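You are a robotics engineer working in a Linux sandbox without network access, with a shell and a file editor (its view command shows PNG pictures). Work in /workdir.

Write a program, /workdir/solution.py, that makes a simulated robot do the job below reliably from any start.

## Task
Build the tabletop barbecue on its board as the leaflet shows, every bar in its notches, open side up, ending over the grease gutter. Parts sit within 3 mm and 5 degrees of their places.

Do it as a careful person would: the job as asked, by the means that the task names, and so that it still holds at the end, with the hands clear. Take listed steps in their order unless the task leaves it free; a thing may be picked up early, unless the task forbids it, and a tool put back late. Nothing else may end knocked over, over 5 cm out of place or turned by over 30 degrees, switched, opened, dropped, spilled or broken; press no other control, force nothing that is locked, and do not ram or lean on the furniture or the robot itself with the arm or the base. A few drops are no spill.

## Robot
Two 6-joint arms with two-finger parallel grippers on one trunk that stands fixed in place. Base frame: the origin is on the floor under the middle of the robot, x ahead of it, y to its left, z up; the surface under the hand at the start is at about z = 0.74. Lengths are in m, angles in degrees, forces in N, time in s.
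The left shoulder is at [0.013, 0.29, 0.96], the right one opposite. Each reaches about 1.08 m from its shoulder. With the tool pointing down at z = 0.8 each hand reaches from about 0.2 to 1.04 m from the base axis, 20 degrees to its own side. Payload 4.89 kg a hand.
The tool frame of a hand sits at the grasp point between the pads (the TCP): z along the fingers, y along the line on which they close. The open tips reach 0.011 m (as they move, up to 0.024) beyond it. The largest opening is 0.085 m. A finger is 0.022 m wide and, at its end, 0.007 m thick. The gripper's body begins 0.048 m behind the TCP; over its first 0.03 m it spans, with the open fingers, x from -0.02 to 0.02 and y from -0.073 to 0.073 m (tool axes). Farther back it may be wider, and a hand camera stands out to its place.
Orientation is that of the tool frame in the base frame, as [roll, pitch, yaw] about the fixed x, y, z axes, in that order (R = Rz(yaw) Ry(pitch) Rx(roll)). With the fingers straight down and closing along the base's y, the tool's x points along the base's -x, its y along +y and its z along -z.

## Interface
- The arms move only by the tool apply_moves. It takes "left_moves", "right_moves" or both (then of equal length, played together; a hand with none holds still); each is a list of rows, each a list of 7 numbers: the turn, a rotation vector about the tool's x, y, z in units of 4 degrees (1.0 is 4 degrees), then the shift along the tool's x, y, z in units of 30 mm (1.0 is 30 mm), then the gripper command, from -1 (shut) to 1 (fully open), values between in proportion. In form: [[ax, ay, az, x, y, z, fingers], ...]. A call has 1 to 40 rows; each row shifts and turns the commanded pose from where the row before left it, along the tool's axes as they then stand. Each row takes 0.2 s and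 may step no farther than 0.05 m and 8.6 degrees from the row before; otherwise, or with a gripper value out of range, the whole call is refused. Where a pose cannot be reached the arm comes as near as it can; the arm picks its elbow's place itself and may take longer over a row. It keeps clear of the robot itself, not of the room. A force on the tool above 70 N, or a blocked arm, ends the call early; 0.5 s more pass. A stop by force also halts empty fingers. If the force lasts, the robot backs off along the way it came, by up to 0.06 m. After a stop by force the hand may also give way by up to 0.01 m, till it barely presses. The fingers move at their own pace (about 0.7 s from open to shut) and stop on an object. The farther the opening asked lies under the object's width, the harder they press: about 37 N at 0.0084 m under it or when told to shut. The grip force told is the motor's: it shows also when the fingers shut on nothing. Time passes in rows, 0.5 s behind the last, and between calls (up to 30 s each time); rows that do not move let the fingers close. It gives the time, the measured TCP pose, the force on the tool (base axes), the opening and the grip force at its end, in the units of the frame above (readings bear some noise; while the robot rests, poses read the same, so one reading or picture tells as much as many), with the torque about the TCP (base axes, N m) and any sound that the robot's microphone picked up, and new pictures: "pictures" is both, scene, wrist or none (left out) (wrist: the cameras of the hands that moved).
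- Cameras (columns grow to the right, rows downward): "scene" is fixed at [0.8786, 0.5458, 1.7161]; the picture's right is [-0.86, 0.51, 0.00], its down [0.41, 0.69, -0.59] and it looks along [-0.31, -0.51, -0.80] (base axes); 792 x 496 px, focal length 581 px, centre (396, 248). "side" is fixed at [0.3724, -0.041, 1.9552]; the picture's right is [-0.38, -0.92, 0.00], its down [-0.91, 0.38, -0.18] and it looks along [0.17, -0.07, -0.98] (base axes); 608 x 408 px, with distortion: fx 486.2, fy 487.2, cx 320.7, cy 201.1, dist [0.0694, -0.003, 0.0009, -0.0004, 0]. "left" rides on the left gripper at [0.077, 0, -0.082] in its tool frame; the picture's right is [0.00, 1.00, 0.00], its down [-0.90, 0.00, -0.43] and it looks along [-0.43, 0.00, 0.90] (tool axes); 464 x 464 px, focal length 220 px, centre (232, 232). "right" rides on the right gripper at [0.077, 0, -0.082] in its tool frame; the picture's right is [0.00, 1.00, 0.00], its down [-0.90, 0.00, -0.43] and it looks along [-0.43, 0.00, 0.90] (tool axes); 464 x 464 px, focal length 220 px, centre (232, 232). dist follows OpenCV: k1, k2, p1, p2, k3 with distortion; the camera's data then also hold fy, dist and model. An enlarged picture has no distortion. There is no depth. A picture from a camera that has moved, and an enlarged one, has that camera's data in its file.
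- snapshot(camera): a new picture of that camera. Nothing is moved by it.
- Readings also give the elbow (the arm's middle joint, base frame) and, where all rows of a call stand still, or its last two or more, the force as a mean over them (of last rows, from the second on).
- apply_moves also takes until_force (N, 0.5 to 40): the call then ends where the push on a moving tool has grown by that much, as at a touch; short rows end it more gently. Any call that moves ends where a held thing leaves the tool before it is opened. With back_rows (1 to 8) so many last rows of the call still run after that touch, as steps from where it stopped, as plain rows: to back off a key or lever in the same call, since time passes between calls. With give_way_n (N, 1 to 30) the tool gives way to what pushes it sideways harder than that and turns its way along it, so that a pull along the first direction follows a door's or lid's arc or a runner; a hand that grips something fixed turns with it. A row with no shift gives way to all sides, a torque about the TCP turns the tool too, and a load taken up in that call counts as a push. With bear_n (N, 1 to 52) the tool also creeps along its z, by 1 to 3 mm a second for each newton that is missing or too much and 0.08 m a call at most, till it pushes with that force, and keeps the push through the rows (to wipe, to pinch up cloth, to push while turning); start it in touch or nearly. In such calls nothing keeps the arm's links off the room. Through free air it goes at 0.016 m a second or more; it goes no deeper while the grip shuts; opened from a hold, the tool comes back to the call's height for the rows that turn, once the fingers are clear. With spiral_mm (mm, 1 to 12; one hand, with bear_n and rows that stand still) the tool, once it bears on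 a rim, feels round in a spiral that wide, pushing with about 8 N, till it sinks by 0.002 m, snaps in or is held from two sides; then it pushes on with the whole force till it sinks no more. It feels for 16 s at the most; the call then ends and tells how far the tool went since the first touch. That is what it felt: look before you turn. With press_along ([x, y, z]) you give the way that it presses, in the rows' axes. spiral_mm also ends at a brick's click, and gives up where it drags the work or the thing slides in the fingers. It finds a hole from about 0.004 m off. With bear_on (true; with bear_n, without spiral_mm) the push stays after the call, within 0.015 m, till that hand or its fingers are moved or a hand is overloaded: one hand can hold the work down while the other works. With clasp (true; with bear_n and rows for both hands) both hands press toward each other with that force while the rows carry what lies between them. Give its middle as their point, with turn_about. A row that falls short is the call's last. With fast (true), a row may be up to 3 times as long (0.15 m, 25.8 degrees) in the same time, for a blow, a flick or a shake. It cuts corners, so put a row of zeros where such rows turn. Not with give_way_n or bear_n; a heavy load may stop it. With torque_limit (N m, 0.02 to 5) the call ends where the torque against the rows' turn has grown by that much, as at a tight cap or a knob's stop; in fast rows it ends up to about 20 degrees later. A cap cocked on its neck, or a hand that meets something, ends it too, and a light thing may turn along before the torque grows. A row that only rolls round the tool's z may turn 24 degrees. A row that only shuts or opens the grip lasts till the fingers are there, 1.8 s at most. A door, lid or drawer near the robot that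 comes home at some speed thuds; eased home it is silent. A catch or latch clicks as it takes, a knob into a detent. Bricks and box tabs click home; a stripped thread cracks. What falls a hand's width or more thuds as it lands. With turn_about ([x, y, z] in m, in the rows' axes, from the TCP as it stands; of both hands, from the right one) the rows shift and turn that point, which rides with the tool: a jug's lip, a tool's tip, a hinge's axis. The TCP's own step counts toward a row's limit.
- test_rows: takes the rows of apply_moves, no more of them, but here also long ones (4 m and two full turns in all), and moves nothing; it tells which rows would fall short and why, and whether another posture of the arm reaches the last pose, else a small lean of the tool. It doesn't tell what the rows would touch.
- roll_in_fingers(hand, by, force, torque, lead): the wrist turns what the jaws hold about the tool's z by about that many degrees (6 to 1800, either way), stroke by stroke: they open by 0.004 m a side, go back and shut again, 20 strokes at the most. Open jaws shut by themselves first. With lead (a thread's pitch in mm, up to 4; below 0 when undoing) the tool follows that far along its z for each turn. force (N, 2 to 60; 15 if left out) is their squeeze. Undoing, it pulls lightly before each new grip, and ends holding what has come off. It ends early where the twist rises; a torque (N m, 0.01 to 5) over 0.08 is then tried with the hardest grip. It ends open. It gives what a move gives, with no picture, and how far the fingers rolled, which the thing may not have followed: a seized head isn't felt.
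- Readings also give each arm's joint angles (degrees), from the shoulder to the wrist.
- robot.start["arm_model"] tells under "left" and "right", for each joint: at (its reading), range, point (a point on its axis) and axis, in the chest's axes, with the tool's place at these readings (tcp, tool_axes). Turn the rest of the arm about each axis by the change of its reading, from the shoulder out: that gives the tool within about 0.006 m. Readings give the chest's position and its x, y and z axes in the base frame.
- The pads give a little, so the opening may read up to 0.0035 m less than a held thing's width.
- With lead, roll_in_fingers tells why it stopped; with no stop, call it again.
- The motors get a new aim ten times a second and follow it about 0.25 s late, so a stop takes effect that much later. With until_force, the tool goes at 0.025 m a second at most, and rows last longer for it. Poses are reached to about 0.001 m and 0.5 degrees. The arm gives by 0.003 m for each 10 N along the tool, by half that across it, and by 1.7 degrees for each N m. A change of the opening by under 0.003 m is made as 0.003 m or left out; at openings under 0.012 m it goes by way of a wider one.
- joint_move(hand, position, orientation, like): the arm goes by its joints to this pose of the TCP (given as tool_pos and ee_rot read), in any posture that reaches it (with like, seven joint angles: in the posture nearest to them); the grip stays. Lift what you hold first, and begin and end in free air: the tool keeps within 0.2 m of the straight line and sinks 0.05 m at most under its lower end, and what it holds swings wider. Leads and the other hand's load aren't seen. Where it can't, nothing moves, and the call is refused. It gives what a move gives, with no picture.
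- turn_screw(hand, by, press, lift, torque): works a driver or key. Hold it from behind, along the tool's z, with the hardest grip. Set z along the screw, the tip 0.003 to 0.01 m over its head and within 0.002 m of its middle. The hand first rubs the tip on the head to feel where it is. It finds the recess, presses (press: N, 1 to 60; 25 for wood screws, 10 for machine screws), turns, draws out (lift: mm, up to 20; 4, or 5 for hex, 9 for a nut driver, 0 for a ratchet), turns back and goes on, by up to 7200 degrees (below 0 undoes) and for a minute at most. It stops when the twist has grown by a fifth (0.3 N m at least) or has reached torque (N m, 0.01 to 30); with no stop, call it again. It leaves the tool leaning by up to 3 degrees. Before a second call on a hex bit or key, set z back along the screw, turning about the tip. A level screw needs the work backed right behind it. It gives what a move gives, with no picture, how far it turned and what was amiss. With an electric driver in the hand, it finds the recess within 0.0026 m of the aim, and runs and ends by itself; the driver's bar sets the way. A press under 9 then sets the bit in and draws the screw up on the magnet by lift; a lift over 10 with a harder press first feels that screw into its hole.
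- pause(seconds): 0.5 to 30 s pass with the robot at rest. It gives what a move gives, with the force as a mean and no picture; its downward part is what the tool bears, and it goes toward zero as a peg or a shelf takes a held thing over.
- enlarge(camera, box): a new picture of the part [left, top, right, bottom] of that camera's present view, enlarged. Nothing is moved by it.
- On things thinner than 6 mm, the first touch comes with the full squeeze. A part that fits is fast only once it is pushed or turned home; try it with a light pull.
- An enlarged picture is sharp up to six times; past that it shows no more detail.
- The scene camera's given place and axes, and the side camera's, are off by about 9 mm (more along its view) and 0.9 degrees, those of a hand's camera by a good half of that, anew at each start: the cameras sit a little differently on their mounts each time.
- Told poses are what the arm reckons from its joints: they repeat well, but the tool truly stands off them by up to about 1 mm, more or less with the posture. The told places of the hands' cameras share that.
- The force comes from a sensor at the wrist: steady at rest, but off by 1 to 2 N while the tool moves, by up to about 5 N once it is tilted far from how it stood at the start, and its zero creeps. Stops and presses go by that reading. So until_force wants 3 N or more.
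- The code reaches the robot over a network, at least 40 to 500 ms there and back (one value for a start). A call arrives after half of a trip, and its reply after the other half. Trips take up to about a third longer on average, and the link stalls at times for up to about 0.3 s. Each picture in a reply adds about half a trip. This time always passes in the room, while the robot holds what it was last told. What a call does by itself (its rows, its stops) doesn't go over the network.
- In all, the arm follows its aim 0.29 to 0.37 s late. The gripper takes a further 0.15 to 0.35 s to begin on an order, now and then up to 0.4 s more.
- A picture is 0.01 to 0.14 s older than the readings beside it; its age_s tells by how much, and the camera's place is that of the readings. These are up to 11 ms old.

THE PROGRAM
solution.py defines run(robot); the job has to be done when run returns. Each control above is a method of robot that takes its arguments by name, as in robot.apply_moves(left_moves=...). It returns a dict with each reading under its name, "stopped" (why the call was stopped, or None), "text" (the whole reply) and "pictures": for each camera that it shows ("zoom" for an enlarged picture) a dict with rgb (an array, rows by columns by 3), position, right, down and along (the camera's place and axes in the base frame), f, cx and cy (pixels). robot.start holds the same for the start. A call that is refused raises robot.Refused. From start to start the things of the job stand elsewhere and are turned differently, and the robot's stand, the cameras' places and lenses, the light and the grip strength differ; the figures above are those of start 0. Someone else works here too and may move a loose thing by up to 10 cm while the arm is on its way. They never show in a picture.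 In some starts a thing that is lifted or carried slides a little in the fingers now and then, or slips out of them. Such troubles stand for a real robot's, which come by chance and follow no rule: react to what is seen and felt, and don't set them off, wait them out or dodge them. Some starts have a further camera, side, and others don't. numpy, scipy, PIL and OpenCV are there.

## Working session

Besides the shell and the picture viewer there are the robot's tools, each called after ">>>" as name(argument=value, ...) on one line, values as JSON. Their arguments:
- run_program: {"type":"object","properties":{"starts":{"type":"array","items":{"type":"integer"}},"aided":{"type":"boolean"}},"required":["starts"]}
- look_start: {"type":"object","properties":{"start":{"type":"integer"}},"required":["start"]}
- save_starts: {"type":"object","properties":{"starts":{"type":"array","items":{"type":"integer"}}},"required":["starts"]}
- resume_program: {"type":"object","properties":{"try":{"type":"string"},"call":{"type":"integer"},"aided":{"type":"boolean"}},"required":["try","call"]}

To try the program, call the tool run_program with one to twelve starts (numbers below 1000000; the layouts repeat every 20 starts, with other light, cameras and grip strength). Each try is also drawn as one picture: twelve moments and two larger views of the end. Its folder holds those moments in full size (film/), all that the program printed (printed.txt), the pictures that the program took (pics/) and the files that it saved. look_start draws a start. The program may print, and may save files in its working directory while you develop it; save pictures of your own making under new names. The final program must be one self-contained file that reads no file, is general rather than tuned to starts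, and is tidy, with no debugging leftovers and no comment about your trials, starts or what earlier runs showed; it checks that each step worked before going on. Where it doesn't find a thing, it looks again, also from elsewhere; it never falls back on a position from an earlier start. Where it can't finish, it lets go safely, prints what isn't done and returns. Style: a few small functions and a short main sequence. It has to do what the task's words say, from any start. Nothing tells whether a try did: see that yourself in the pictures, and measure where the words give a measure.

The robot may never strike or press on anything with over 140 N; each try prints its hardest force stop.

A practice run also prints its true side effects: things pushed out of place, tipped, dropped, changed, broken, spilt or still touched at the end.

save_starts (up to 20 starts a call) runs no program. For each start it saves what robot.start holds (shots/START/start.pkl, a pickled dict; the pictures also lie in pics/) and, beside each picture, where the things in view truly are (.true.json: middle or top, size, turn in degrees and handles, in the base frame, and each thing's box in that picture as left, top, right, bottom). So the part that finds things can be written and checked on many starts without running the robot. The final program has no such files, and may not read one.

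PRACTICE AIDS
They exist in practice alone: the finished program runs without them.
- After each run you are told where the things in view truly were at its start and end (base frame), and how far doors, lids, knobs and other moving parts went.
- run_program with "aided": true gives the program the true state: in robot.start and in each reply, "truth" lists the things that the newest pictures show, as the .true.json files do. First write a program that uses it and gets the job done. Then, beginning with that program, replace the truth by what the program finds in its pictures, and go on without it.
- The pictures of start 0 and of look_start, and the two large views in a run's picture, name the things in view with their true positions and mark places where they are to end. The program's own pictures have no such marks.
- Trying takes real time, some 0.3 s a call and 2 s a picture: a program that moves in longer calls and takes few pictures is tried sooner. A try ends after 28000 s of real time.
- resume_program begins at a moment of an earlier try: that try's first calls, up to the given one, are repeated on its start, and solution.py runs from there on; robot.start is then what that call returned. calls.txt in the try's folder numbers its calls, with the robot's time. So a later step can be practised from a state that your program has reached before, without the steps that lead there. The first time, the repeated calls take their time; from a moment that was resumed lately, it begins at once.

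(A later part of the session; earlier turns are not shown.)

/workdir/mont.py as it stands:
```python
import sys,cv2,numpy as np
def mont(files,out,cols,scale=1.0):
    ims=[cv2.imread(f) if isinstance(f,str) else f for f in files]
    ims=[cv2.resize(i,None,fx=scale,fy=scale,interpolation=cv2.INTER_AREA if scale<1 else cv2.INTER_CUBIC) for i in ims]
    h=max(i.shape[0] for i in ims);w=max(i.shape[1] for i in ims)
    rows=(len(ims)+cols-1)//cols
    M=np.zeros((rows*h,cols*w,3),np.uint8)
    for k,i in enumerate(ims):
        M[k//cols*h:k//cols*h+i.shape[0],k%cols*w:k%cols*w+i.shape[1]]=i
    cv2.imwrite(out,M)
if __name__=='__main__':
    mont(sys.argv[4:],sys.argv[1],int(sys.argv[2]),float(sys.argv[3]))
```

```bash
cd /workdir && cat src/d_hand.py src/e_scene.py
```

```text
# ---------------------------------------------------------------- moving

STRETCH, FOLD, ROLL = 0.812, 0.27, 170
BACK, RISE = shift(z=-0.045), shift(z=0.045)


class Mishap(Exception):
    """A step did not go as planned."""


class Hand:
    """One arm with its gripper and camera.

    load: the thing in the fingers; held: its pose in the tool frame; poise: a tool pose in which it lies level.
    """

    def __init__(self, robot, side):
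        self.robot, self.side, self.sign = robot, side, 1 if side == "left" else -1
        self.base = np.add(robot.start["chest position"], robot.start["arm_model"][side]["point"][0])
        self.rest = shift(0.42, 0.58 * self.sign, 1.04) @ DOWN
        self.mount, self.table_redness, self.opening = MOUNT, 0.0, WIDE
        self.partner = self.load = self.held = self.grip = self.poise = None
        self.read(robot.start)

    def read(self, reply):
        self.pose = shift(*reply[f"{self.side}_tool_pos"]) @ turn("xyz", reply[f"{self.side}_ee_rot"])
        self.width, self.reply = reply[f"{self.side}_grip_width"], reply
        if self.load:
            self.load.pose = self.pose @ self.held

    def boxes(self):
        """The boxes that the gripper and its load take up."""
        if not self.load:
            return hand_boxes(self.width)
        corners = apply(self.held, self.load.kind.corners) / MM
        return np.vstack([hand_boxes(self.width), np.c_[corners.min(0), corners.max(0)].ravel()])

    def wrist(self, pose):
        """The tool's pose with the last joint at zero, and the places of the three wrist joints."""
        along = unit(pose[:3, 2])
        centre = pose[:3, 3] - 0.242 * along
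        x, y, _ = centre - self.base
        bearing = np.arctan2(y, x) + self.sign * np.arcsin(0.134 / max(np.hypot(x, y), 0.134))
        sideways = np.array([-np.sin(bearing), np.cos(bearing), 0])
        back = unit(np.cross(sideways, along))
        neutral = shift(*pose[:3, 3])
        neutral[:3, :3] = np.array([back, np.cross(along, back), along]).T
        return neutral, np.cumsum([centre, 0.1 * back, 0.134 * self.sign * sideways], 0)

    def bones(self, pose):
        """Points along the tool, the wrist and the forearm."""
        joints = self.wrist(pose)[1]
        forearm = np.linspace(joints[2], self.base + 0.4 * UP, 6)[1:3]
        return np.vstack([apply(pose, [(0, 0, 0), (0.03, 0, -0.11)]), joints, forearm])

    def posture(self, pose):
        """How far the arm is stretched (m) and its last joint is turned (degrees) at a pose."""
        neutral, joints = self.wrist(pose)
        return norm(joints[2] - self.base), heading(neutral[:3, :3].T @ pose[:3, :3])

    def outward(self, pose):
        """From the shoulder to the wrist, as seen from above."""
        return (pose[:3, 3] - 0.242 * pose[:3, 2] - self.base)[:2]

    def strain(self, pose, most_lean=52):
        """How awkward a pose is for the arm; infinite where it is out of reach."""
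        stretch, roll = self.posture(pose)
        if not 0.2 < stretch < STRETCH or norm(self.outward(pose)) < FOLD or abs(roll) > ROLL or lean(pose @ DOWN) > most_lean:
            return np.inf
        return (stretch / STRETCH) ** 4 + (roll / ROLL) ** 2 / 2

    def within_reach(self, pose):
        while self.posture(pose)[0] > STRETCH:
            pose = shift(*unit(self.outward(pose)) * -3 * MM) @ pose
        return shift(*unit(self.outward(pose)) * max(0, FOLD - norm(self.outward(pose)))) @ pose

    def path(self, start, goal, stride):
        """Poses along a straight line; the last joint turns within its range."""
        first, last = self.posture(start)[1], self.posture(goal)[1]
        count = int(max(apart(start, goal)[0] / stride, abs(last - first) / 8)) + 1
        while True:
            poses = [self.wrist(start + (goal - start) * s)[0] @ turn("z", first + (last - first) * s)
                     for s in np.linspace(0, 1, count + 1)]
            if all(apart(a, b)[1] < 8.4 for a, b in zip(poses, poses[1:])):
                return poses[1:]
            count += 1

    def send(self, steps, **options):
        """Play steps and tell whether they ran to their end. Any stop but a wanted touch is a mishap."""
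        rows = [[*Rotation.from_matrix(step[:3, :3]).as_rotvec(degrees=True) / 4, *step[:3, 3] / 0.03,
                 2 * self.opening / WIDE - 1] for step in steps]
        for first in range(0, len(rows), 40):
            moves = {f"{self.side}_moves": np.array(rows[first:first + 40]).tolist()}
            self.read(self.robot.apply_moves(**moves, **options))
            stop = self.reply["stopped"] or ""
            if self.load and self.width < MM:
                name, self.load = self.load.kind.name, None
                raise Mishap(f"the {name} slipped out of the fingers")
            if "as was asked" in stop:
                return False
            if stop:
                raise Mishap(stop)
        return True

    def move(self, *goals, stride=0.04, **options):
        poses = [self.pose]
        for goal in goals:
            poses += self.path(poses[-1], goal, stride)
        return self.send([inv(a) @ b for a, b in zip(poses, poses[1:])] + [SAME], **options)

    def feel(self, *goals, stride=4 * MM, force=5, **options):
        """Go through the goals, stopping at a touch; tells whether the way was free."""
        return self.move(*goals, stride=stride, until_force=force, **options)

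    def lift(self, goal, **options):
        """Raise the load, stopping if it pulls harder than it weighs."""
        return self.feel(goal, stride=5 * MM, force=11 if self.load.kind is FIREBOX else 5, **options)

    def set_fingers(self, opening):
        if opening != self.opening:
            self.opening = opening
            self.send([SAME])

    def let_go(self, **options):
        """Open the fingers as far as they were before the grip, and draw them back."""
        self.load = None
        self.set_fingers(self.grip.opening)
        self.grip = None
        self.move(self.pose @ BACK, stride=0.01, **options)

    def view(self):
        """The picture that came with the last move, or else a new one."""
        if self.side not in (self.reply["pictures"] or {}):
            self.send([SAME], pictures="wrist")
        return View(self.reply["pictures"][self.side], self)

    def close_up(self, thing):
        """An enlarged view of a thing."""
        seen = apply(inv(self.pose @ self.mount) @ thing.pose, thing.kind.corners)
        lens = self.robot.start["pictures"][self.side]
        pixels, size = seen[:, :2] / seen[:, 2:] * lens["f"] + (lens["cx"], lens["cy"]), len(lens["rgb"])
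        half = int(min(size / 2, np.ptp(pixels, axis=0).max() / 2 + 35))
        u, v = np.clip((pixels.min(0) + pixels.max(0)) / 2, half, size - half).astype(int).tolist()
        reply = self.robot.enlarge(camera=self.side, box=[u - half, v - half, u + half, v + half])
        return View(reply["pictures"]["zoom"], self)


# ---------------------------------------------------------------- what is on the table

KINDS = [LEAFLET, FIREBOX, GRATE, HOLDER, LEG, STAND, RAIL, GUTTER, RACK, BAR]
CREDIBLE = 0.42
LEDGES = TABLE + np.array([0, 12, 24, 86, 130, 145]) * MM


class Thing:
    """A thing on the table. Once it is built in, step tells as what."""

    def __init__(self, kind, pose):
        self.kind, self.pose, self.step = kind, pose, None

    def __iter__(self):
        return iter((self.kind, self.pose))

    @property
    def centre(self):
        return (self.pose @ self.kind.middle)[:3, 3]


def overlap(a, b):
    """Whether two things would share some space, or are two guesses at the same thing."""
    points, slack = apply(inv(b.pose) @ a.pose, a.kind.spots[:200]), MM + 8 * MM * abs(b.pose[2, :3])
    points = points[((points > b.kind.corners.min(0) - slack) & (points < b.kind.corners.max(0) + slack)).all(1)]
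    return len(points) > 70 if a.kind is b.kind else len(points) > 16 and b.kind.contains(points).sum() > 16


def covers(a, b):
    """Whether a lies over b, so that b cannot be lifted."""
    return a.centre[2] > b.centre[2] + 4 * MM and a.kind.hides(
        apply(inv(a.pose), b.centre + 9 * UP), apply(inv(a.pose) @ b.pose, b.kind.spots[:200]), 0).sum() > 6


def level_frame(kind, pose):
    """A level frame in the middle of a thing, with x along its length."""
    along = pose[:3, 2] if kind is LEG else pose[:3, 0]
    return shift(*(pose @ kind.middle)[:3, 3]) @ turn("z", np.degrees(np.arctan2(along[1], along[0])))


def rolled(kind, pose, degrees):
    return pose @ kind.middle @ turn("x", degrees) @ inv(kind.middle)


def trials_for(kind, pose, along, across):
    """Trials for a thing that lies as supposed, that leans on something, and that has rolled over."""
    if kind is LEG and abs(pose[2, 2]) > 0.9:
        return [(pose, leeway(across, across), 0), (pose, leeway(across + 8, across + 8, 14, 25, 25), 0.07)]
    roll = {LEG: 0, RAIL: 45, GUTTER: 30}.get(kind, 15)
    return [(pose, leeway(along, across, yaw=4), 0),
            (pose, leeway(along + 8, across + 4, 14, roll, 30 if kind is LEG else 12, 6), 0.07),
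            *((rolled(kind, pose, angle), leeway(along + 2, across + 2, 14, roll, 4, 4), 0.07)
              for angle in ROLLS.get(kind, ()))]


class Scene:
    """The things found so far, and the finds and grips that did not prove good."""

    def __init__(self):
        self.things, self.doubts, self.table = [], [], np.array([(0, -2), (2, -2), (2, 2), (0, 2)])

    def every(self, kind):
        return [thing for thing in self.things if thing.kind is kind]

    def besides(self, thing):
        return [other for other in self.things if other is not thing]

    def loose(self, step):
        """The parts for a step that are not built in, the best to take first."""
        place = self.seats(step)[0][:3, 3]

        def rank(thing):
            covered = any(covers(other, thing) for other in self.things)
            in_the_way = covers(thing, self.every(BOARD)[0])
            return covered, not in_the_way, abs(thing.pose[2, 2]) < 0.95, norm(thing.centre - place)

        return sorted((thing for thing in self.every(step.kind) if not thing.step), key=rank)

    def doubted(self, pose):
        """How often something has gone wrong at a pose of a thing or of a gripper."""
        return sum(np.less(apart(pose, doubt), (0.012, 20)).all() for doubt in self.doubts)

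    def base(self, step):
        return self.every(step.base)[0]

    def seats(self, step):
        """The poses in which a step's part sits in its place."""
        return [self.base(step).pose @ step.seat @ twin for twin in (BOARD if step.kind is FIREBOX else step.kind).twins]

    def open_steps(self):
        return [step for step in STEPS if not any(thing.step is step for thing in self.things)]

    def guesses(self, chart, kind, fallen):
        """Poses at which the chart suggests a thing: upright on the table or, if fallen, any way up on anything."""
        count, guesses = 2 * (kind.count - len(self.every(kind))) + 7, []
        faces = np.vstack([apply(pose, known.triangles) for known, pose in self.things])
        for height in LEDGES if fallen else LEDGES[:{BAR: 2, LEG: 0, RAIL: 0}.get(kind, 1)]:
            free = chart.mask([self.table]) & ~chart.mask(faces[faces[..., 2].max(1) > height + 8 * MM])
            for rest in FALLEN.get(kind, [SAME]) if fallen else [SAME]:
                guesses += chart.guesses(kind, shift(z=height) @ rest, free, count + 40 * fallen)
        guesses = (pose for _, pose in sorted(guesses, key=lambda guess: -guess[0]) if not fallen or self.bears(kind, pose, 12 * MM))
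        guesses = list(itertools.islice(guesses, 3 * count))
        return guesses + [guess @ HALF_TURN for guess in guesses if kind is FIREBOX]

    def bears(self, kind, pose, slack):
        """Whether the table or the known things hold a thing up on both sides of its middle."""
        points = apply(pose, kind.cloud)
        borne = (points[:, 2] < TABLE + slack) | (cKDTree(self.cloud()).query(points, distance_upper_bound=slack)[0] < 1)
        along = apply(inv(level_frame(kind, pose)), points[borne])[:, 0]
        return along.min(initial=1) < 0.015 and along.max(initial=-1) > -0.015

    def examine(self, chart, kind, guesses, across, leaning):
        """The merits and things of those guesses that the views bear out."""
        for guess in guesses:
            views = chart.best_views(kind, guess)
            merit, pose = match(kind, trials_for(kind, guess, 12, across)[:1 + leaning], views, self.things,
                                pivot=level_frame(kind, guess))
            if likeness(kind, pose, views, self.things) > kind.sure:
                yield merit * 0.85 ** self.doubted(pose), Thing(kind, pose)

    def weigh(self, chart, finds):
        """Mark down finds that are barely in sight, that nothing bears, or whose edges belong to known things."""
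        unexplained = functools.cache(lambda view: view.without(self.things))
        for merit, thing in finds:
            views, (kind, pose) = chart.best_views(*thing), thing
            in_sight = sum(view.shows(apply(pose, kind.spots[:60]), self.things).mean() for view in views)
            news = likeness(kind, pose, map(unexplained, views), self.things) / (likeness(kind, pose, views, self.things) + 1e-6)
            merit *= min(1, in_sight / 1.5) ** 2 * (0.35 + news) * (0.7 + 0.3 * self.bears(kind, pose, 7 * MM))
            if merit > CREDIBLE:
                yield merit, thing

    def admit(self, finds, others):
        """Take up the best of the finds that collide with none of the others."""
        for _, thing in sorted(finds, key=lambda find: -find[0]):
            alike = self.every(thing.kind)
            if len(alike) < thing.kind.count and not any(overlap(thing, other) for other in others + alike):
                self.things.append(thing)

    def discover(self, chart, kind, fallen=False):
        """Add the missing things of a kind that the chart's views show, first those in their sockets."""
        holder, sockets = SOCKETS.get(kind, (None, []))
        if len(self.every(kind)) < kind.count:
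            guesses = [thing.pose @ socket for thing in self.every(holder) for socket in sockets]
            finds = self.examine(chart, kind, guesses, 4, fallen)
            self.admit(self.weigh(chart, finds) if fallen else finds, [])
        if len(self.every(kind)) < kind.count:
            finds = self.examine(chart, kind, self.guesses(chart, kind, fallen), 7, fallen or kind is BAR)
            self.admit(self.weigh(chart, finds) if fallen else finds, self.things)

    def take_stock(self, chart):
        """Find all that is on the table besides the board; tells whether nothing is missing."""
        self.table, self.things = chart.table_top(), self.every(BOARD)
        for kind in [*KINDS, RACK]:
            self.discover(chart, kind)
        # The bars give away the rack that they hide, and the rack tells best where the bars lie.
        self.things = [thing for thing in self.things if thing.kind is not BAR]
        self.discover(chart, BAR)
        return all(len(self.every(kind)) == kind.count for kind in KINDS)

    def refit(self, thing, views, trials, rigour=1.0, **options):
        """Correct a thing's pose; tells whether the views, and the newest by itself, show it there."""
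        kind, others = thing.kind, self.besides(thing)
        pose = match(kind, trials, views, others, **{"pivot": level_frame(*thing), **options})[1]
        if min(likeness(kind, pose, views, others), 1.3 * likeness(kind, pose, views[-1:], others, unseen=1)) < kind.sure * rigour:
            return False
        thing.pose = pose
        return True

    def refine(self, thing, views, slack):
        """Like refit, for a thing whose pose is already known to slack mm."""
        return self.refit(thing, views, [(thing.pose, leeway(slack, slack, yaw=slack / 2), 0)], 0.85, crowd=0)

    def verify(self, thing, step, views, tolerance):
        """Note whether a part sits in the place of a step; tells whether the views show it near there at all."""
        kind = thing.kind
        thing.pose = seat = min(self.seats(step), key=lambda seat: apart(seat, thing.pose)[1])
        seen = self.refit(thing, views, [(*trial[:2], 1.4 * trial[2]) for trial in trials_for(kind, seat, 6, 4)])
        fits = seen and np.less(apart(seat @ kind.middle, thing.pose @ kind.middle), (tolerance, 3.5)).all()
        thing.step = step if fits else None
        return seen

    def follow_board(self, chart):
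        """If the chart shows the board elsewhere, note that for all that is built on it too."""
        board, built = self.every(BOARD)[0], [thing for thing in self.things if thing.step]

        def merit(motion):
            pose = motion @ board.pose
            return likeness(BOARD, pose, chart.best_views(BOARD, pose), [(kind, motion @ at) for kind, at in built])

        motions = [fit(BOARD, guess, chart.best_views(BOARD, guess), leeway(8, 8, yaw=3)) @ twin @ inv(board.pose)
                   for _, guess in chart.guesses(BOARD, shift(z=TABLE), chart.mask([self.table]), 3) for twin in BOARD.twins]
        motion = max((motion for motion in motions if motion[0, 0] >= 0), key=merit)
        if merit(motion) > max(BOARD.sure, merit(SAME)) + 0.12:
            for thing in [board, *built]:
                thing.pose = motion @ thing.pose

    def cloud(self, skip=None):
        return np.vstack([np.zeros((1, 3))] + [apply(pose, kind.cloud) for kind, pose in self.besides(skip)])

    def clearance(self, hand, tool, boxes, cloud):
        """The least gap between the room and an arm's wrist with the boxes that its tool carries."""
        low, high = boxes[:, ::2] * MM, boxes[:, 1::2] * MM
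        joints, wall = hand.wrist(tool)[1], self.table[:, 0].max()
        centres = np.vstack([apply(tool, (low + high) / 2), joints])
        spans = np.vstack([(high - low) / 2 @ abs(tool[:3, :3]).T, np.full((3, 3), 0.075)])
        return min(gap(boxes, apply(inv(tool), cloud)), cdist(joints, cloud).min() - 0.075,
                   (centres - spans)[:, 2].min() - TABLE, wall - (centres + spans)[:, 0].max())
```

```bash
cd /workdir && cat src/f_plan.py src/z_dev.py; cat t22.py; cat lsq.sh ls.py lg.sh
```

```text
# ---------------------------------------------------------------- choosing grips

Carry = collections.namedtuple("Carry", "hand grip goal")


def cheapest_first(options):
    return sorted((option for option in options if option[0] < np.inf), key=lambda option: option[0])


class Planner:
    """Chooses the hands and grips that bring a thing into the place of a step."""

    def __init__(self, scene, hands, thing, step):
        self.scene, self.hands, self.thing = scene, hands, thing
        self.seats, self.cloud = scene.seats(step), scene.cloud(thing)

    def reachable(self, hands, grips, poses, lift):
        """The costs and carries with which a hand reaches the thing at one of the poses, and above it."""
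        options = []
        for hand, grip, pose in itertools.product(hands, grips, poses):
            tool = pose @ grip.pose
            if tool[2, 2] < -0.5:
                strain = max(map(hand.strain, (tool, tool @ BACK, shift(z=lift) @ tool)))
                options.append((strain + grip.cost / 2, Carry(hand, grip, pose)))
        return cheapest_first(options)

    def tightness(self, carry):
        """The cost of having little room for the fingers; infinite where there is none."""
        hand, grip, tool = carry.hand, carry.grip, carry.goal @ carry.grip.pose
        space = self.scene.clearance(hand, tool, hand_boxes(grip.opening), self.cloud)
        tip, half = tip_reach(grip.width) / MM, grip.opening / MM / 2
        between = gap(np.array([(-11, 11, -half, half, tip - 38, tip)]), apply(inv(tool), self.cloud))
        if min(space, between) < -2.5 * MM:
            return np.inf
        return 1.5 * max(0.0, 1 - space / (4 * MM)) + 3 * self.scene.doubted(tool)

    def roomy(self, hand, poses, lift):
        options = self.reachable([hand], GRIPS[self.thing.kind], poses, lift)
        return cheapest_first((cost + self.tightness(carry), carry) for cost, carry in options)[:16]

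    def direct(self):
        options = cheapest_first(
            (cost + more, take, put)
            for cost, take in self.reachable(self.hands, GRIPS[self.thing.kind], [self.thing.pose], 0.045)
            for more, put in self.reachable([take.hand], [take.grip], self.seats, 0.1))
        least, best = np.inf, None
        for cost, take, put in options:
            for carry in (take, put):
                cost += self.tightness(carry) if cost < least else 0
            if cost < least:
                least, best = cost, put
        return best

    def meeting(self, give, take):
        """The cost and the pose in the air at which one hand can pass the thing to the other."""
        giver = apply(inv(take.grip.pose) @ give.grip.pose, hand_cloud(give.grip.opening))
        space = gap(hand_boxes(take.grip.opening), giver)
        axes = np.array([carry.grip.pose[:3, 2] for carry in (give, take)])
        if space < 4 * MM or abs(axes[0] @ axes[1]) > 0.75:
            return np.inf, None
        pose, aims = shift(0.52, 0, TABLE + 0.31), [(0.3, -0.75 * carry.hand.sign, -0.6) for carry in (give, take)]
        pose[:3, :3] = Rotation.align_vectors(aims, axes)[0].as_matrix()
        tools = [(carry.hand, pose @ carry.grip.pose) for carry in (give, take)]
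        if cdist(*(hand.bones(tool)[1:] for hand, tool in tools)).min() < 0.15:
            return np.inf, None
        return sum(hand.strain(tool, 80) for hand, tool in tools) + 8 * MM / space, pose

    def hand_overs(self, hand, gives):
        """The costs of passing the thing on from a hand, each with the carries of the giver and the taker."""
        options = []
        for (cost, give), (more, take) in itertools.product(gives, self.roomy(hand.partner, self.seats, 0.1)):
            extra, pose = self.meeting(give, take)
            options.append((cost + more + extra, give._replace(goal=pose), take))
        return cheapest_first(options)

    def plan(self):
        """The carry that picks the thing up. It has no goal if the thing has to be gripped anew on its way."""
        if carry := self.direct():
            return carry
        options = []
        for hand in self.hands:
            gives = self.roomy(hand, [self.thing.pose], 0.045)
            options += self.hand_overs(hand, gives) + [(cost + 20, give) for cost, give in gives]
        return cheapest_first(options)[0][1]._replace(goal=None) if options else None


# ================= development wrapper (not part of the final program)
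import pickle, time, traceback
_LOG, _REPLIES, _FITS = [], [], []
_say = print
def print(*a): _LOG.append(f"[{len(_REPLIES)-1}] " + " ".join(str(x) for x in a))
class _Rec:
    def __init__(s, r): s._r = r; s.start = r.start; s.Refused = r.Refused; s._keep('start', {}, r.start)
    def _keep(s, name, k, o):
        d = {a: b for a, b in o.items() if a not in ('pictures',)}
        d['pictures'] = {c: {a: b for a, b in p.items() if a != 'rgb'} for c, p in (o.get('pictures') or {}).items()}
        d['_call'] = (name, k); _REPLIES.append(d)
        if o.get('stopped'): print('STOP', o['stopped'][:70], [o.get(h + '_contact_force') for h in ('left', 'right') if h + '_moves' in k])
    def __getattr__(s, name):
        def f(**k):
            o = getattr(s._r, name)(**k); s._keep(name, k, o); return o
        return f
_vinit = View.__init__
def _vi(self, *a, **k): _vinit(self, *a, **k); self.call = len(_REPLIES) - 1
View.__init__ = _vi
_refit = Scene.refit
def _rf(self, thing, views, *room, **o):
    g = thing.pose; ok = _refit(self, thing, views, *room, **o); others = self.besides(thing)
    _FITS.append(dict(kind=thing.kind.name, guess=g, pose=thing.pose, ok=ok, o=o, calls=[v.call for v in views], mounts=[v.hand.mount for v in views], red=[v.hand.table_redness for v in views], others=[(k.name, p) for k, p in others]))
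    P = o.get('pivot', g @ thing.kind.middle); d = inv(P) @ thing.pose @ inv(g) @ P
    print('  fit', thing.kind.name, 'HELD' if 'pivot' in o else '', ok, [round(float(likeness(thing.kind, thing.pose, [v], others)), 2) for v in views], (d[:3, 3] * 1000).round(1), Rotation.from_matrix(d[:3, :3]).as_rotvec(degrees=True).round(1))
    return ok
Scene.refit = _rf
_disc = Scene.discover
def _dc(self, chart, kind, *a):
    n = len(self.things)
    if a and a[0]: _FITS.append(dict(kind=kind.name, o={'disc': 1}, centre=chart.centre, cells=chart.cells, table=self.table, doubts=list(self.doubts), calls=[v.call for v in chart.views], mounts=[v.hand.mount for v in chart.views], red=[v.hand.table_redness for v in chart.views], others=[(k.name, p) for k, p in self.things]))
    _disc(self, chart, kind, *a)
    for t in self.things[n:]: print('  found', kind.name, (t.pose @ kind.middle)[:3, 3].round(3), round(heading(t.pose)), round(lean(t.pose)), round(float(likeness(*t, chart.best_views(*t), self.besides(t))), 2))
    if len(self.every(kind)) < kind.count: print('LACK', kind.name, kind.count - len(self.every(kind)))
Scene.discover = _dc
_ver = Scene.verify
def _vf(self, thing, step, *a):
    ok = _ver(self, thing, step, *a); seat = min(self.seats(step), key=lambda s: apart(s, thing.pose)[1])
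    print('verify', thing.kind.name, bool(thing.step), (apply(inv(self.base(step).pose), [thing.centre, (seat @ thing.kind.middle)[:3, 3]]).T @ (1000, -1000)).round(1), round(apart(seat, thing.pose)[1], 1)); return ok
Scene.verify = _vf
_pl = Planner.plan
def _plan(self):
    p = _pl(self)
    if not p or p.goal is None or p.grip.cost > 2.5: print('NOTE plan', self.thing.kind.name, p and (p.hand.side, round(p.grip.cost, 1), round(p.grip.width * 1000), 'regrip' if p.goal is None else 'direct'))
    return p
Planner.plan = _plan
_run = run
def run(robot):
    t = time.process_time()
    try: _run(_Rec(robot))
    except Exception: print(traceback.format_exc()); print("CRASH", traceback.format_exc().split("\n")[-2])
    open('log.txt', 'w').write("\n".join(_LOG) + "\n"); pickle.dump((_REPLIES, _FITS), open('rec.pkl', 'wb'))
    _say(_LOG[-1][:50], len(_REPLIES), 'cpu', round(time.process_time() - t))
# held estimates with and without registering the watcher: python3 t22.py RUNGLOBS
from rep import *
from builtins import print
S=collections.defaultdict(list)
for d in sorted(sum((glob.glob('runs/'+g) for g in sys.argv[1:]),[])):
    F=Fake(d[5:]); L=[f for f in F.F if 'disc' not in f['o']]; sh=[]
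    for z,a,b,c in zip(L,L[1:],L[2:],L[3:]):
        if 'pivot' in z['o'] or 'pivot' not in a['o'] or 'pivot' not in b['o'] or 'crowd' not in c['o'] or 'pivot' in c['o']: continue
        k,V,O=F.case(b); B=BY[c['kind']]; O=[(kk,c['pose'] if kk is B else p) for kk,p in O]; g=b['o']['pivot']@inv(a['o']['pivot'])@a['guess']
        T=F.R[b['calls'][0]]['truth']; t=min((t for t in T if KN.get(t['name']) is k),key=lambda t:norm(t['centre']-(g@k.middle)[:3,3])); tb=[t for t in T if KN.get(t['name']) is B]
        if not tb: continue
        cen=lambda k,p:(p@k.middle@shift(0,-0.016*(k is FIREBOX)))[:3,3]; row=[]
        for reg in (0,1):
            if reg:
                v=V[1]; found=fit(B,c['pose'],[v],leeway(3,3),[o for o in O if o[0] is not B]+[(k,g)],pivot=v.camera,crowd=240); v.tool=c['pose']@inv(found)@v.tool
                sh.append(k.name[-3:]+'%.1f/%.1f'%tuple(((c['pose']-found)[:3,3]@v.camera[:3,:2])*1000))
            sag=3 if k is FIREBOX else 0.5; rooms=[leeway(1.5,0.5,1.5,sag,0.7,0.5),leeway(6,1,10,sag,8,1),leeway(18,1,32,sag,30,1)]
            p=match(k,[(g,r,0.025*i) for i,r in enumerate(rooms)],V,O,**b['o'])[1]
            e=(cen(k,p)-cen(B,c['pose'])-np.subtract(t['centre'],tb[0]['centre']))*1000; row+=[norm(e[:2]),abs(e[2]),abs(min(lean(p),180-lean(p))-min(t['tilt'],180-t['tilt']))]
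        S[k.name].append(row)
    print(d[5:],*sh,flush=True)
for k,v in S.items(): print(k,len(v),np.sqrt(np.mean(np.square(v),0)).round(2),np.max(v,0).round(1))
#!/bin/bash
python3 /workdir/ls.py $1 | grep -v "dropped on purpose\|Traceback" | cut -c1-125 | awk '{k=$0; sub(/^ *\[[0-9]+\]/,"",k); if(/^==/){delete s}; if(s[k]++<2) print}'
# one-line-per-event summary of runs: python3 ls.py 009
import sys,glob,re
for d in sorted(glob.glob(f'/workdir/runs/{sys.argv[1]}_*'),key=lambda d:int(re.findall(r'start(\d+)',d)[0])):
    try: L=[re.sub(r' +',' ',l.rstrip()) for l in open(d+'/log.txt')]
    except OSError: print(d,'no log'); continue
    vec=lambda l,i:[abs(float(x)) for x in re.findall(r'\[([^\]]*)\]',l)[i].replace(',',' ').split()]
    V=[(round(sum(x*x for x in vec(l,1))**.5,1),l.split(' True')[0].split(' False')[0][-6:]) for l in L if '] verify' in l]
    print('==',d.split('/')[-1],L[-1][:70],'| touches',sum('STOP' in l for l in L),'worst',max(V,default=0),'slides',[(l.split(' HELD')[0][-4:],max(vec(l,2))) for l in L if 'HELD' in l and (max(vec(l,2))>3 or max(vec(l,3))>2.5)])
    for l in L:
        if re.search('Trouble|Traceback|False|LACK (?!bar rack)|NOTE',l) or ('STOP' in l and 'changed by' not in l): print('  ',l[:130])
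#!/bin/bash
# lg.sh RUN A B: part of a run's log
sed 's/  */ /g' /workdir/runs/$1/log.txt | awk -F'[][]' -v a=$2 -v b=$3 '$2>=a && $2<=b' | cut -c1-115
```

```bash
cd /workdir && ./lg.sh 015_start43 30 200 | grep -v found | head -130
```

```text
[35] fit leg HELD True [0.6, 0.62] [-0.6 -0.3 0.3] [-0.1 0. 0. ]
[37] fit leg HELD True [0.49, 0.66] [ 0.1 -0.2 -0.2] [-0. -0. 0.]
[37] fit board True [0.83, 0.85] [0.1 0.6 0. ] [ 0. 0. -0.]
[43] fit board True [0.86, 0.92] [0.2 0.9 0. ] [0. 0. 0.1]
[43] fit leg True [0.65, 0.55] [-0.1 -0.3 0. ] [0. 0. 0.]
[43] verify leg True [-0.1 -0.3 -0. ] 0.0
[47] fit leg True [0.48, 0.58] [-0.8 -0.9 0. ] [ 0. 0. -0.]
[53] fit leg HELD True [0.48, 0.65] [ 0.9 -0.2 0.1] [ 0. 3. -0.]
[55] fit leg HELD True [0.51, 0.63] [-0.1 -0.1 -0. ] [ 0.1 -0.1 -0. ]
[55] fit board True [0.79, 0.88] [ 0.2 -0.6 0. ] [0. 0. 0.4]
[56] STOP stopped in row 6 (left hand): the force on the tool changed by as much [[-0.1, 0.3, -0.1]]
[58] fit leg HELD True [0.48, 0.61] [ 0.1 -0.1 -0. ] [ 0.1 0.1 -0. ]
[60] fit leg HELD True [0.53, 0.57] [-0.2 -0. 0. ] [ 0.1 -0.1 -0. ]
[60] fit board True [0.92, 0.93] [-0.4 -0.9 0. ] [ 0. 0. -0.3]
[61] STOP stopped in row 6 (left hand): the force on the tool changed by as much [[0.5, -0.2, -0.1]]
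[63] fit leg HELD True [0.52, 0.54] [ 0.3 -0. -0.4] [ 0.1 -0. -0. ]
[65] fit leg HELD True [0.49, 0.62] [-0.3 -0. 0.1] [ 0.1 -0.1 -0. ]
[65] fit board True [0.93, 0.94] [-0.2 -0.2 0. ] [ 0. 0. -0.1]
[66] STOP stopped in row 6 (left hand): the force on the tool changed by as much [[0.0, 0.5, 0.5]]
[68] fit leg HELD True [0.51, 0.6] [-0.3 -0. 0.3] [ 0.1 -0. -0. ]
[70] fit leg HELD True [0.52, 0.59] [ 0.6 -0. -0.6] [ 0. 0. -0.]
[70] fit board True [0.93, 0.93] [-0. -0.1 -0. ] [ 0. 0. -0.]
[71] STOP stopped in row 6 (left hand): the force on the tool changed by as much [[0.6, -0.1, 0.2]]
[73] fit leg HELD True [0.51, 0.53] [-0. -0.1 0.1] [ 0.1 0. -0. ]
[75] fit leg HELD True [0.49, 0.63] [-0.2 0. -0. ] [ 0. -0.1 -0. ]
[75] fit board True [0.93, 0.91] [-0. -0. 0.] [ 0. 0. -0.]
[76] STOP stopped in row 6 (left hand): the force on the tool changed by as much [[0.2, 0.2, 1.0]]
[78] fit leg HELD True [0.51, 0.58] [ 0.1 -0. -0. ] [ 0. 0. -0.]
[80] fit leg HELD True [0.49, 0.6] [ 0.2 -0. -0.1] [ 0.1 0.1 -0. ]
[80] fit board True [0.91, 0.91] [-0.1 0. 0. ] [0. 0. 0.]
[81] STOP stopped in row 6 (left hand): the force on the tool changed by as much [[0.5, -0.4, 0.4]]
[83] fit leg HELD True [0.5, 0.66] [ 0.1 -0. -0.3] [ 0. -0.1 -0. ]
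[84] Trouble: the leg does not go in
[87] STOP stopped in row 22 (left hand): the force on the tool changed by as muc [[0.5, 0.2, 0.5]]
[97] fit leg True [0.68, 0.45, 0.48] [0.1 1.4 0. ] [0. 0. 0.]
[97] verify leg True [0.1 1.4 0. ] 0.0
[100] fit leg True [0.51, 0.56] [ 0.6 0.8 -0. ] [-0. 0. 0.]
[106] fit leg HELD True [0.44, 0.62] [-0.1 -0.3 -0.2] [-0.1 -0.2 -0. ]
[108] fit leg HELD True [0.47, 0.62] [ 0.1 -0.1 1.3] [ 0.1 -0.1 -0. ]
[108] fit board True [0.85, 0.89] [0.1 0.1 0. ] [0. 0. 0.]
[109] STOP stopped in row 6 (left hand): the force on the tool changed by as much [[0.6, -0.2, 0.7]]
[111] fit leg HELD True [0.5, 0.54] [-0.1 -0.1 0.2] [ 0.1 0. -0. ]
[113] fit leg HELD True [0.5, 0.62] [ 0.1 -0. -0.2] [ 0.1 -0. -0. ]
[113] fit board True [0.89, 0.88] [-0. -0. 0.] [ 0. 0. -0.]
[114] STOP stopped in row 6 (left hand): the force on the tool changed by as much [[0.8, 0.1, 0.4]]
[116] fit leg HELD True [0.51, 0.56] [ 0.2 -0.1 -0. ] [ 0.1 0.1 -0. ]
[118] fit leg HELD True [0.48, 0.64] [-0.2 0. 0. ] [ 0. -0.1 -0. ]
[118] fit board True [0.88, 0.89] [ 0.1 0. -0. ] [ 0. 0. -0.]
[124] fit board True [0.85, 0.89] [0.2 0.1 0. ] [0. 0. 0.1]
[124] fit leg True [0.43, 0.42] [-0.7 -0.1 0. ] [0. 0. 0.]
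[124] verify leg True [-0.7 -0.1 0. ] 0.0
[126] fit leg True [0.54, 0.51] [-1.2 -0.5 0. ] [ 0. 0. -0.]
[132] fit leg HELD True [0.49, 0.73] [ 1.6 -0.3 -0.6] [-0. 0.6 -0. ]
[134] fit leg HELD True [0.46, 0.64] [ 0.3 -0.2 -0.2] [ 0.1 0.3 -0. ]
[134] fit board True [0.95, 0.89] [-0.3 -0.3 0. ] [0. 0. 0.]
[135] STOP stopped in row 6 (left hand): the force on the tool changed by as much [[0.5, 0.0, 0.5]]
[137] fit leg HELD True [0.47, 0.61] [-0.1 -0.1 -0. ] [ 0.1 0.2 -0. ]
[139] fit leg HELD True [0.43, 0.62] [ 0. 0. -0.2] [ 0.1 0. -0. ]
[139] fit board True [0.89, 0.9] [-0.1 -0. 0. ] [ 0. 0. -0.]
[140] STOP stopped in row 6 (left hand): the force on the tool changed by as much [[0.2, 0.0, 1.2]]
[142] fit leg HELD True [0.48, 0.57] [-0. -0. 0.2] [ 0.1 0.2 -0. ]
[144] fit leg HELD True [0.43, 0.66] [-0.1 0. -0.1] [ 0. -0. -0.]
[144] fit board True [0.91, 0.9] [-0.1 0.1 0. ] [ 0. 0. -0.]
[150] fit board True [0.95, 0.61] [ 0. -0.2 0. ] [0. 0. 0.]
[150] fit leg True [0.61, 0.55] [-0.3 -0.6 0. ] [0. 0. 0.]
[150] verify leg True [ 0.4 -0.6 0. ] 0.0
[152] fit leg True [0.5, 0.55] [-0.4 0.4 0. ] [ 0. 0. -0.]
[158] fit leg HELD True [0.5, 0.66] [ 0. -0.1 0.4] [ 0. 2.9 -0. ]
[160] fit leg HELD True [0.48, 0.64] [-0.1 -0.1 0. ] [ 0.1 0.1 -0. ]
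[160] fit board True [0.63, 0.51] [-0.1 0. 0. ] [ 0. 0. -0.1]
[161] STOP stopped in row 6 (left hand): the force on the tool changed by as much [[0.8, 0.1, 0.9]]
[163] fit leg HELD True [0.53, 0.54] [ 0. -0.1 0. ] [ 0.1 0.1 -0. ]
[165] fit leg HELD True [0.49, 0.64] [-0.3 -0. 0.1] [ 0.1 -0. -0. ]
[165] fit board True [0.53, 0.53] [0.1 0. 0. ] [0. 0. 0.]
[166] STOP stopped in row 6 (left hand): the force on the tool changed by as much [[0.7, 0.2, 1.0]]
[168] fit leg HELD True [0.52, 0.54] [ 0.3 -0.1 -0.1] [ 0.1 0.2 -0. ]
[170] fit leg HELD True [0.48, 0.66] [ 0.1 0. -0.5] [ 0. -0. -0.]
[170] fit board True [0.53, 0.54] [-0. -0. 0.] [0. 0. 0.]
[176] fit board True [0.71, 0.87] [-0. 0.3 0. ] [0. 0. 0.1]
[176] fit leg False [0.15, 0.08] [0. 0. 0.] [ 0. 0. -0.]
[176] verify leg False [-0. 0. 0.] 0.0
[176] Trouble: the leg does not sit in its place
[183] fit leg True [0.54, 0.58, 0.58] [ 0.2 -0.7 0. ] [0. 0. 0.]
[183] verify leg True [ 0.8 -0.2 0. ] 0.0
[183] NOTE plan leg ('left', 3.0, 16, 'direct')
[186] fit leg True [0.6, 0.52] [ 0. -1.3 0.6] [ 0.7 0. -0. ]
[192] fit leg HELD True [0.5, 0.69] [-0.5 -0.2 -0.5] [-0.1 0. -0.1]
[194] fit leg HELD True [0.52, 0.64] [-0.2 -0. -0.1] [-0.1 -0.1 -0.1]
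[194] fit board True [0.66, 0.6] [0.7 0.3 0. ] [ 0. 0. -0.]
[200] fit board True [0.54, 0.7] [-0.2 0.3 0. ] [ 0. 0. -0.1]
[200] fit leg True [0.6, 0.48] [ 0.2 -0.4 0. ] [-0. -0. 0.]
[200] verify leg True [-0.2 -0.4 0. ] 0.0
```

```bash
cd /workdir && cat t21.py rep.py tr.py; cat dry.py
```

```text
# errors of board/firebox and held-part estimates against truth: python3 t21.py RUN A B
from rep import *
from builtins import print
F=Fake(sys.argv[1]); out=[]
for f in F.F:
    c=max(f['calls']); k=BY[f['kind']]
    if 'disc' in f['o'] or not int(sys.argv[2])<=c<=int(sys.argv[3]): continue
    p=f['pose']@k.middle@shift(0,-0.016*(k is FIREBOX)); T=[t for cc in f['calls'][::-1] for t in F.R[cc].get('truth') or [] if KN.get(t['name']) is k]
    if not T: continue
    t=min(T,key=lambda t:norm(t['centre']-p[:3,3])); e=(p[:3,3]-t['centre'])*1000
    out.append(f"{c}{k.name[-3:]}{'H'*('pivot' in f['o'])}({e[0]:.1f} {e[1]:.1f} {e[2]:.1f}"+(f" y{(heading(p)-t['yaw']+90)%180-90:.1f})" if k in (BOARD,FIREBOX) else f" t{t['tilt']})"))
print(' '.join(out)); print(t)
# offline replay helpers: python3 rep.py RUN
import os,sys,glob
os.environ['OMP_NUM_THREADS']=os.environ['OPENBLAS_NUM_THREADS']='1'
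for _f in sorted(glob.glob('/workdir/src/[a-z]_*.py')): exec(compile(open(_f).read(),_f,'exec'))
import types
cv2.setNumThreads(1)
from mont import mont
KN={'grill board':BOARD,'grill leg':LEG,'black firebox':FIREBOX,'coal grate':GRATE,'copper grease gutter':GUTTER,'notched rail':RAIL,'grill bar':BAR}
BY={k.name:k for k in globals().copy().values() if isinstance(k,Kind)}
class End(BaseException): pass
class Fake:
    class Refused(Exception): pass
    def __init__(s,run):
        s.d=glob.glob(f'/workdir/runs/{run}')[-1]+'/'; s.R,s.F=pickle.load(open(s.d+'rec.pkl','rb')); s.i=0
        ids=sorted({int(os.path.basename(f).split('_')[0]) for f in glob.glob(s.d+'pics/*.png')})
        s.ids=dict(zip([i for i,r in enumerate(s.R) if r['pictures']],ids)); s.start=s.reply(0)
    def reply(s,i):
        r=dict(s.R[i]); r['pictures']={c:dict(p,rgb=cv2.imread(s.d+f'pics/{s.ids[i]:03d}_{c}.png')[...,::-1]) for c,p in r['pictures'].items()}; return r
    def __getattr__(s,name):
        def f(**k):
            s.i+=1
            if s.i>=len(s.R) or s.R[s.i]['_call'][0]!=name or set(k)!=set(s.R[s.i]['_call'][1]): raise End(s.i)
            return s.reply(s.i)
        return f
    def view(s,i,mount=None,red=None):
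        while not s.R[i]['pictures']: i-=1
        r=s.reply(i); c=list(r['pictures'])[0]; j=i
        h=c if c!='zoom' else r['_call'][1]['camera']
        while h+'_tool_pos' not in s.R[j]: j-=1
        if mount is None:
            for f in s.F:
                for cc,m,rd in zip(f['calls'],f['mounts'],f['red']):
                    if h in s.R[cc]['pictures']: mount,red=m,rd
        q=s.R[j]; H={k:types.SimpleNamespace(mount=MOUNT if mount is None else mount,table_redness=red or 0,pose=shift(*q[k+'_tool_pos'])@turn('xyz',q[k+'_ee_rot']),width=q[k+'_grip_width']) for k in ('left','right')}
        H[h].partner=H['left' if h=='right' else 'right']; return View(r['pictures'][c],H[h])
    def case(s,f): return BY[f['kind']],[s.view(*a) for a in zip(f['calls'],f['mounts'],f['red'])],[(BY[n],p) for n,p in f['others']]
def overlay(v,items,k=2,others=()):
    im=cv2.resize(np.clip(v.image[...,::-1],0,255).astype(np.uint8),None,fx=k,fy=k,interpolation=cv2.INTER_CUBIC)
    for kind,pose in items:
        for u in (Sketch(v,kind,pose,[o for o in others if tuple(o)[1] is not pose],1000).pixels+0.5)*k-0.5:
            cv2.circle(im,tuple(int(x) for x in np.round(u*16)),12,(255,255,0),-1,cv2.LINE_AA,4)
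    return im
if __name__=='__main__':
    try: _run(_Rec(Fake(sys.argv[1])))
    except End as e: print('replay ends',e)
    except Exception: print(traceback.format_exc())
    _say('\n'.join(_LOG))
# python3 tr.py RUN FROM TO [name]: readings and truth
from rep import *
from builtins import print
F=Fake(sys.argv[1]); last=None
for i in range(int(sys.argv[2]),min(len(F.R),int(sys.argv[3])+1)):
    r=F.R[i]; h='left' if 'left_moves' in r['_call'][1] else 'right'
    if h+'_tool_pos' not in r: continue
    T=[(t['name'][-4:],*[round(c*1000) for c in t['centre']],round(t['yaw']),t['tilt']) for t in r.get('truth') or [] if len(sys.argv)>4 and any(n in t['name'] for n in sys.argv[4].split(','))] if r['pictures'] else []
    print(i,h[0],*(np.array(r[h+'_tool_pos'])*1000).round(1),'F',*r[h+'_contact_force'],'w',r[h+'_grip_width']*1000,str(T).replace(', ',' ').replace("'","") if T and T!=last else ''); last=T or last
import rep,json
from rep import *
from builtins import print
def tpose(t):
    k=KN[t['name']]; T=shift(*t['centre'])@turn('z',t['yaw']+90*(k is BAR))@inv(k.middle)
    return k,T@shift(0,0.016*(k is FIREBOX),0)
def layout(s):
    T={}
    for f in glob.glob(f'shots/{s}/pics/*.true.json'):
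        j=json.load(open(f)); j=j if isinstance(j,list) else j['things']
        for t in j: T[t['name'],tuple(t['centre'])]=t
    truth=sorted([tpose(t) for t in T.values()],key=lambda t:t[0] is not BOARD)
    L=[T for k,T in truth if k is LEG]; R=[T for k,T in truth if k is RAIL]; G=[T for k,T in truth if k is GRATE][0]
    a=L[0].copy(); a[:3,3]=np.mean([T[:3,3] for T in L],0); a[2,3]=TABLE
    b=R[0].copy(); b[:3,3]=np.mean([T[:3,3] for T in R],0); b[2,3]=TABLE
    return [Thing(*t) for t in truth+[(HOLDER,a),(STAND,b),(LEAFLET,shift(G[0,3]+0.115,G[1,3],TABLE))]]
class Ideal:
    class Refused(Exception): pass
    def __init__(s,st):
        s.start=pickle.load(open(f'shots/{st}/start.pkl','rb')); s.r=dict(s.start); s.rows=0
        s.P={h:shift(*s.r[h+'_tool_pos'])@turn('xyz',s.r[h+'_ee_rot']) for h in ('left','right')}; s.w=0
    def apply_moves(s,**k):
        for h in s.P:
            for r in k.get(h+'_moves',[]):
                r=np.array(r); assert norm(r[:3])*4<8.6 and norm(r[3:6])*0.03<0.05 and abs(r[6])<=1; s.rows+=1
                s.P[h]=s.P[h]@twist(np.r_[r[3:6]*0.03,np.radians(r[:3]*4)]); s.r[h+'_grip_width']=(r[6]+1)*0.0425 or s.w
                H=s.hands[h=='right']; s.near=np.minimum(s.near,[norm(H.outward(s.P[h])),cdist(*(x.bones(s.P[x.side]) for x in s.hands)).min()])
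            s.r[h+'_tool_pos']=s.P[h][:3,3].tolist(); s.r[h+'_ee_rot']=Rotation.from_matrix(s.P[h][:3,:3]).as_euler('xyz',degrees=True)
        return dict(s.r)
if __name__=='__main__':
  Hand.view=Hand.close_up=lambda *a:None; Scene.refit=lambda *a,**k:True; grasp=Builder.grasp; fallen='f' in sys.argv; rnd=np.random.default_rng(1)
  for s in ([a for a in sys.argv[1:] if a!='f'] or range(20)):
    r=Ideal(s); b=Builder(r); b.scene.things=layout(s); w=b.scene.things[-1].pose[0,3]+0.21; b.scene.table=np.array([(0.25,-0.7),(w,-0.7),(w,0.7),(0.25,0.7)]); out=[]; t0=time.time()
    def gr(self,thing,c): r.w=c.grip.width; out[-1]+=f'{c.hand.side[0]}{c.grip.cost:.0f}'; grasp(self,thing,c)
    r.hands=b.hands; r.near=[9,9]
    Builder.grasp=gr; Builder.review=Builder.survey=lambda *a:None
    for st in STEPS:
        out.append('')
        if fallen and st.kind in FALLEN:
            L=[t for t in b.scene.every(st.kind) if not t.step]; t=L[0]; rest=FALLEN[st.kind][rnd.integers(st.kind is not LEG,len(FALLEN[st.kind]))]; c=t.centre; tree=cKDTree(b.scene.cloud(t)[:,:2]); out[-1]=f'{st.kind.name[-3:]}{lean(rest):.0f}:'
            for i in range(999):
                t.pose=shift(*c[:2]+rnd.normal(0,0.05+i/3000,2),TABLE)@turn('z',rnd.uniform(0,360))@rest
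                if tree.query(apply(t.pose,t.kind.cloud)[:,:2])[0].min()>0.008 and 0.35<t.centre[0]<0.95: break
            for o in L[1:]: o.step=1
        try: b.build_in(st)
        except (Mishap,ValueError) as e: out[-1]+=str(e)[:32]; b.unsure[0].step=st; b.unsure[0].pose=b.scene.seats(st)[0]
        for o in b.scene.things: o.step=None if o.step==1 else o.step
    print(s,' '.join(out),r.rows,r.near.round(2),round(time.time()-t0))
```

```bash
cd /workdir && python3 t21.py 015_start43 28 200 | cut -c1-2500; python3 tr.py 015_start43 158 176 leg | cut -c1-220
```

```text
29leg(-0.0 1.2 0.0 t0) 35legH(0.8 0.3 0.4 t0) 37legH(1.0 0.6 0.2 t0) 36ard(0.6 0.6 0.0 y-0.1) 43ard(-0.3 1.0 0.0 y0.0) 43leg(-0.4 1.0 0.0 t0) 47leg(1.5 0.9 0.0 t0) 53legH(0.2 0.8 -0.3 t0) 55legH(0.6 0.3 -0.5 t3) 54ard(0.3 1.1 0.0 y0.4) 58legH(1.1 0.6 -0.0 t3) 60legH(1.1 0.6 0.2 t3) 59ard(1.1 0.6 0.0 y0.1) 63legH(0.8 0.9 -0.1 t3) 65legH(0.6 0.0 -0.2 t3) 64ard(1.3 0.4 0.0 y-0.0) 68legH(1.1 0.4 0.4 t3) 70legH(0.7 0.7 0.5 t3) 69ard(1.3 0.3 0.0 y-0.0) 73legH(0.3 0.8 0.2 t3) 75legH(-0.0 -0.0 -0.1 t2) 74ard(1.3 0.3 0.0 y-0.0) 78legH(0.6 0.4 0.1 t2) 80legH(0.5 0.3 0.1 t2) 79ard(1.3 0.2 0.0 y0.0) 83legH(0.2 0.4 0.1 t2) 97leg(-0.5 0.7 0.0 t0) 100leg(-0.6 0.4 0.4 t0) 106legH(0.5 0.7 0.3 t3) 108legH(0.0 0.1 0.2 t3) 107ard(1.2 0.3 0.0 y0.0) 111legH(0.6 1.0 0.3 t3) 113legH(0.5 1.2 -0.1 t3) 112ard(1.3 0.3 0.0 y0.0) 116legH(0.4 1.0 0.5 t2) 118legH(0.4 0.2 0.4 t2) 117ard(1.3 0.4 -0.0 y0.0) 124ard(1.1 0.6 -0.0 y0.1) 124leg(1.3 -0.3 -0.0 t0) 126leg(1.6 0.3 0.0 t0) 132legH(-0.5 0.3 1.3 t0) 134legH(0.4 0.9 1.4 t1) 133ard(1.4 0.3 -0.0 y0.1) 137legH(0.1 0.9 0.8 t1) 139legH(-0.0 0.9 0.9 t1) 138ard(1.4 0.2 -0.0 y0.0) 142legH(-0.2 0.7 0.9 t1) 144legH(-0.3 0.4 0.9 t1) 143ard(1.3 0.2 -0.0 y0.0) 150ard(1.5 0.2 -0.0 y0.1) 150leg(1.9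 0.7 -0.0 t0) 152leg(0.4 1.2 0.0 t0) 158legH(0.3 0.3 -0.7 t0) 160legH(0.2 0.1 -1.1 t3) 159ard(1.4 0.1 -0.0 y-0.0) 163legH(0.3 0.9 -0.7 t3) 165legH(0.4 -0.0 -0.3 t3) 164ard(1.4 0.2 -0.0 y0.0) 168legH(0.4 0.9 -0.7 t3) 170legH(0.1 0.9 -0.1 t3) 169ard(1.4 0.2 -0.0 y0.0) 176ard(1.1 0.2 -0.0 y0.1) 176leg(-24.7 14.0 13.0 t90) 183leg(1.1 1.2 -0.0 t0) 186leg(1.6 -0.1 0.0 t90) 192legH(1.5 0.8 -0.9 t180) 194legH(1.4 1.5 -1.2 t180) 193ard(0.9 1.0 -0.0 y0.1) 200ard(0.6 0.8 -0.0 y0.0) 200leg(1.3 0.4 -0.0 t180)
{'name': 'grill leg', 'centre': [0.601, 0.024, 0.785], 'size': [0.016, 0.016, 0.066], 'yaw': -68.0, 'tilt': 180, 'foot_top_z': [0.752, 0.818]}
159 l 602.7 24.7 824.2 F 0.7 -0.1 -0.6 w 15.6 [( leg 603 24 805 -95 3) ( leg 720 5 785 -38 0) ( leg 562 -225 785 -92 0) ( leg 681 -244 785 -99 0)]
161 l 602.9 24.6 816.6 F 0.8 0.1 0.9 w 15.6 
162 l 602.9 24.6 816.6 F 0.7 0.0 0.0 w 15.6 [( leg 603 23 797 -94 3) ( leg 720 5 785 -38 0) ( leg 562 -225 785 -92 0) ( leg 681 -244 785 -99 0)]
164 l 602.8 24.8 824.1 F 0.7 -0.1 -1.4 w 15.6 [( leg 603 24 804 -94 3) ( leg 720 5 785 -38 0) ( leg 562 -225 785 -92 0) ( leg 681 -244 785 -99 0)]
166 l 603.1 24.6 816.7 F 0.7 0.2 1.0 w 15.6 
167 l 603.1 24.6 816.7 F 0.7 0.4 0.3 w 15.6 [( leg 603 23 797 -94 3) ( leg 720 5 785 -38 0) ( leg 562 -225 785 -92 0) ( leg 681 -244 785 -99 0)]
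169 l 603.0 24.5 823.8 F 0.5 0.1 -1.2 w 15.6 [( leg 603 23 804 -94 3) ( leg 720 5 785 -38 0) ( leg 562 -225 785 -92 0) ( leg 681 -244 785 -99 0)]
171 l 601.2 25.1 811.4 F -1.0 0.0 -0.6 w 15.6 
172 l 600.8 25.4 804.9 F 0.2 0.5 1.2 w 15.6 
173 l 601.2 24.6 804.1 F 0.9 -0.5 -0.1 w 31.6 
174 l 599.0 26.2 848.7 F 0.7 -0.4 -0.7 w 31.6 [( leg 627 10 772 -117 90) ( leg 720 5 785 -38 0) ( leg 501 37 748 86 90) ( leg 681 -243 785 -99 0)]
175 r 420.0 -580.0 1040.3 F -0.1 0.1 0.2 w 85.3 
176 l 574.4 -44.6 905.4 F 1.2 0.4 0.1 w 31.6 
```

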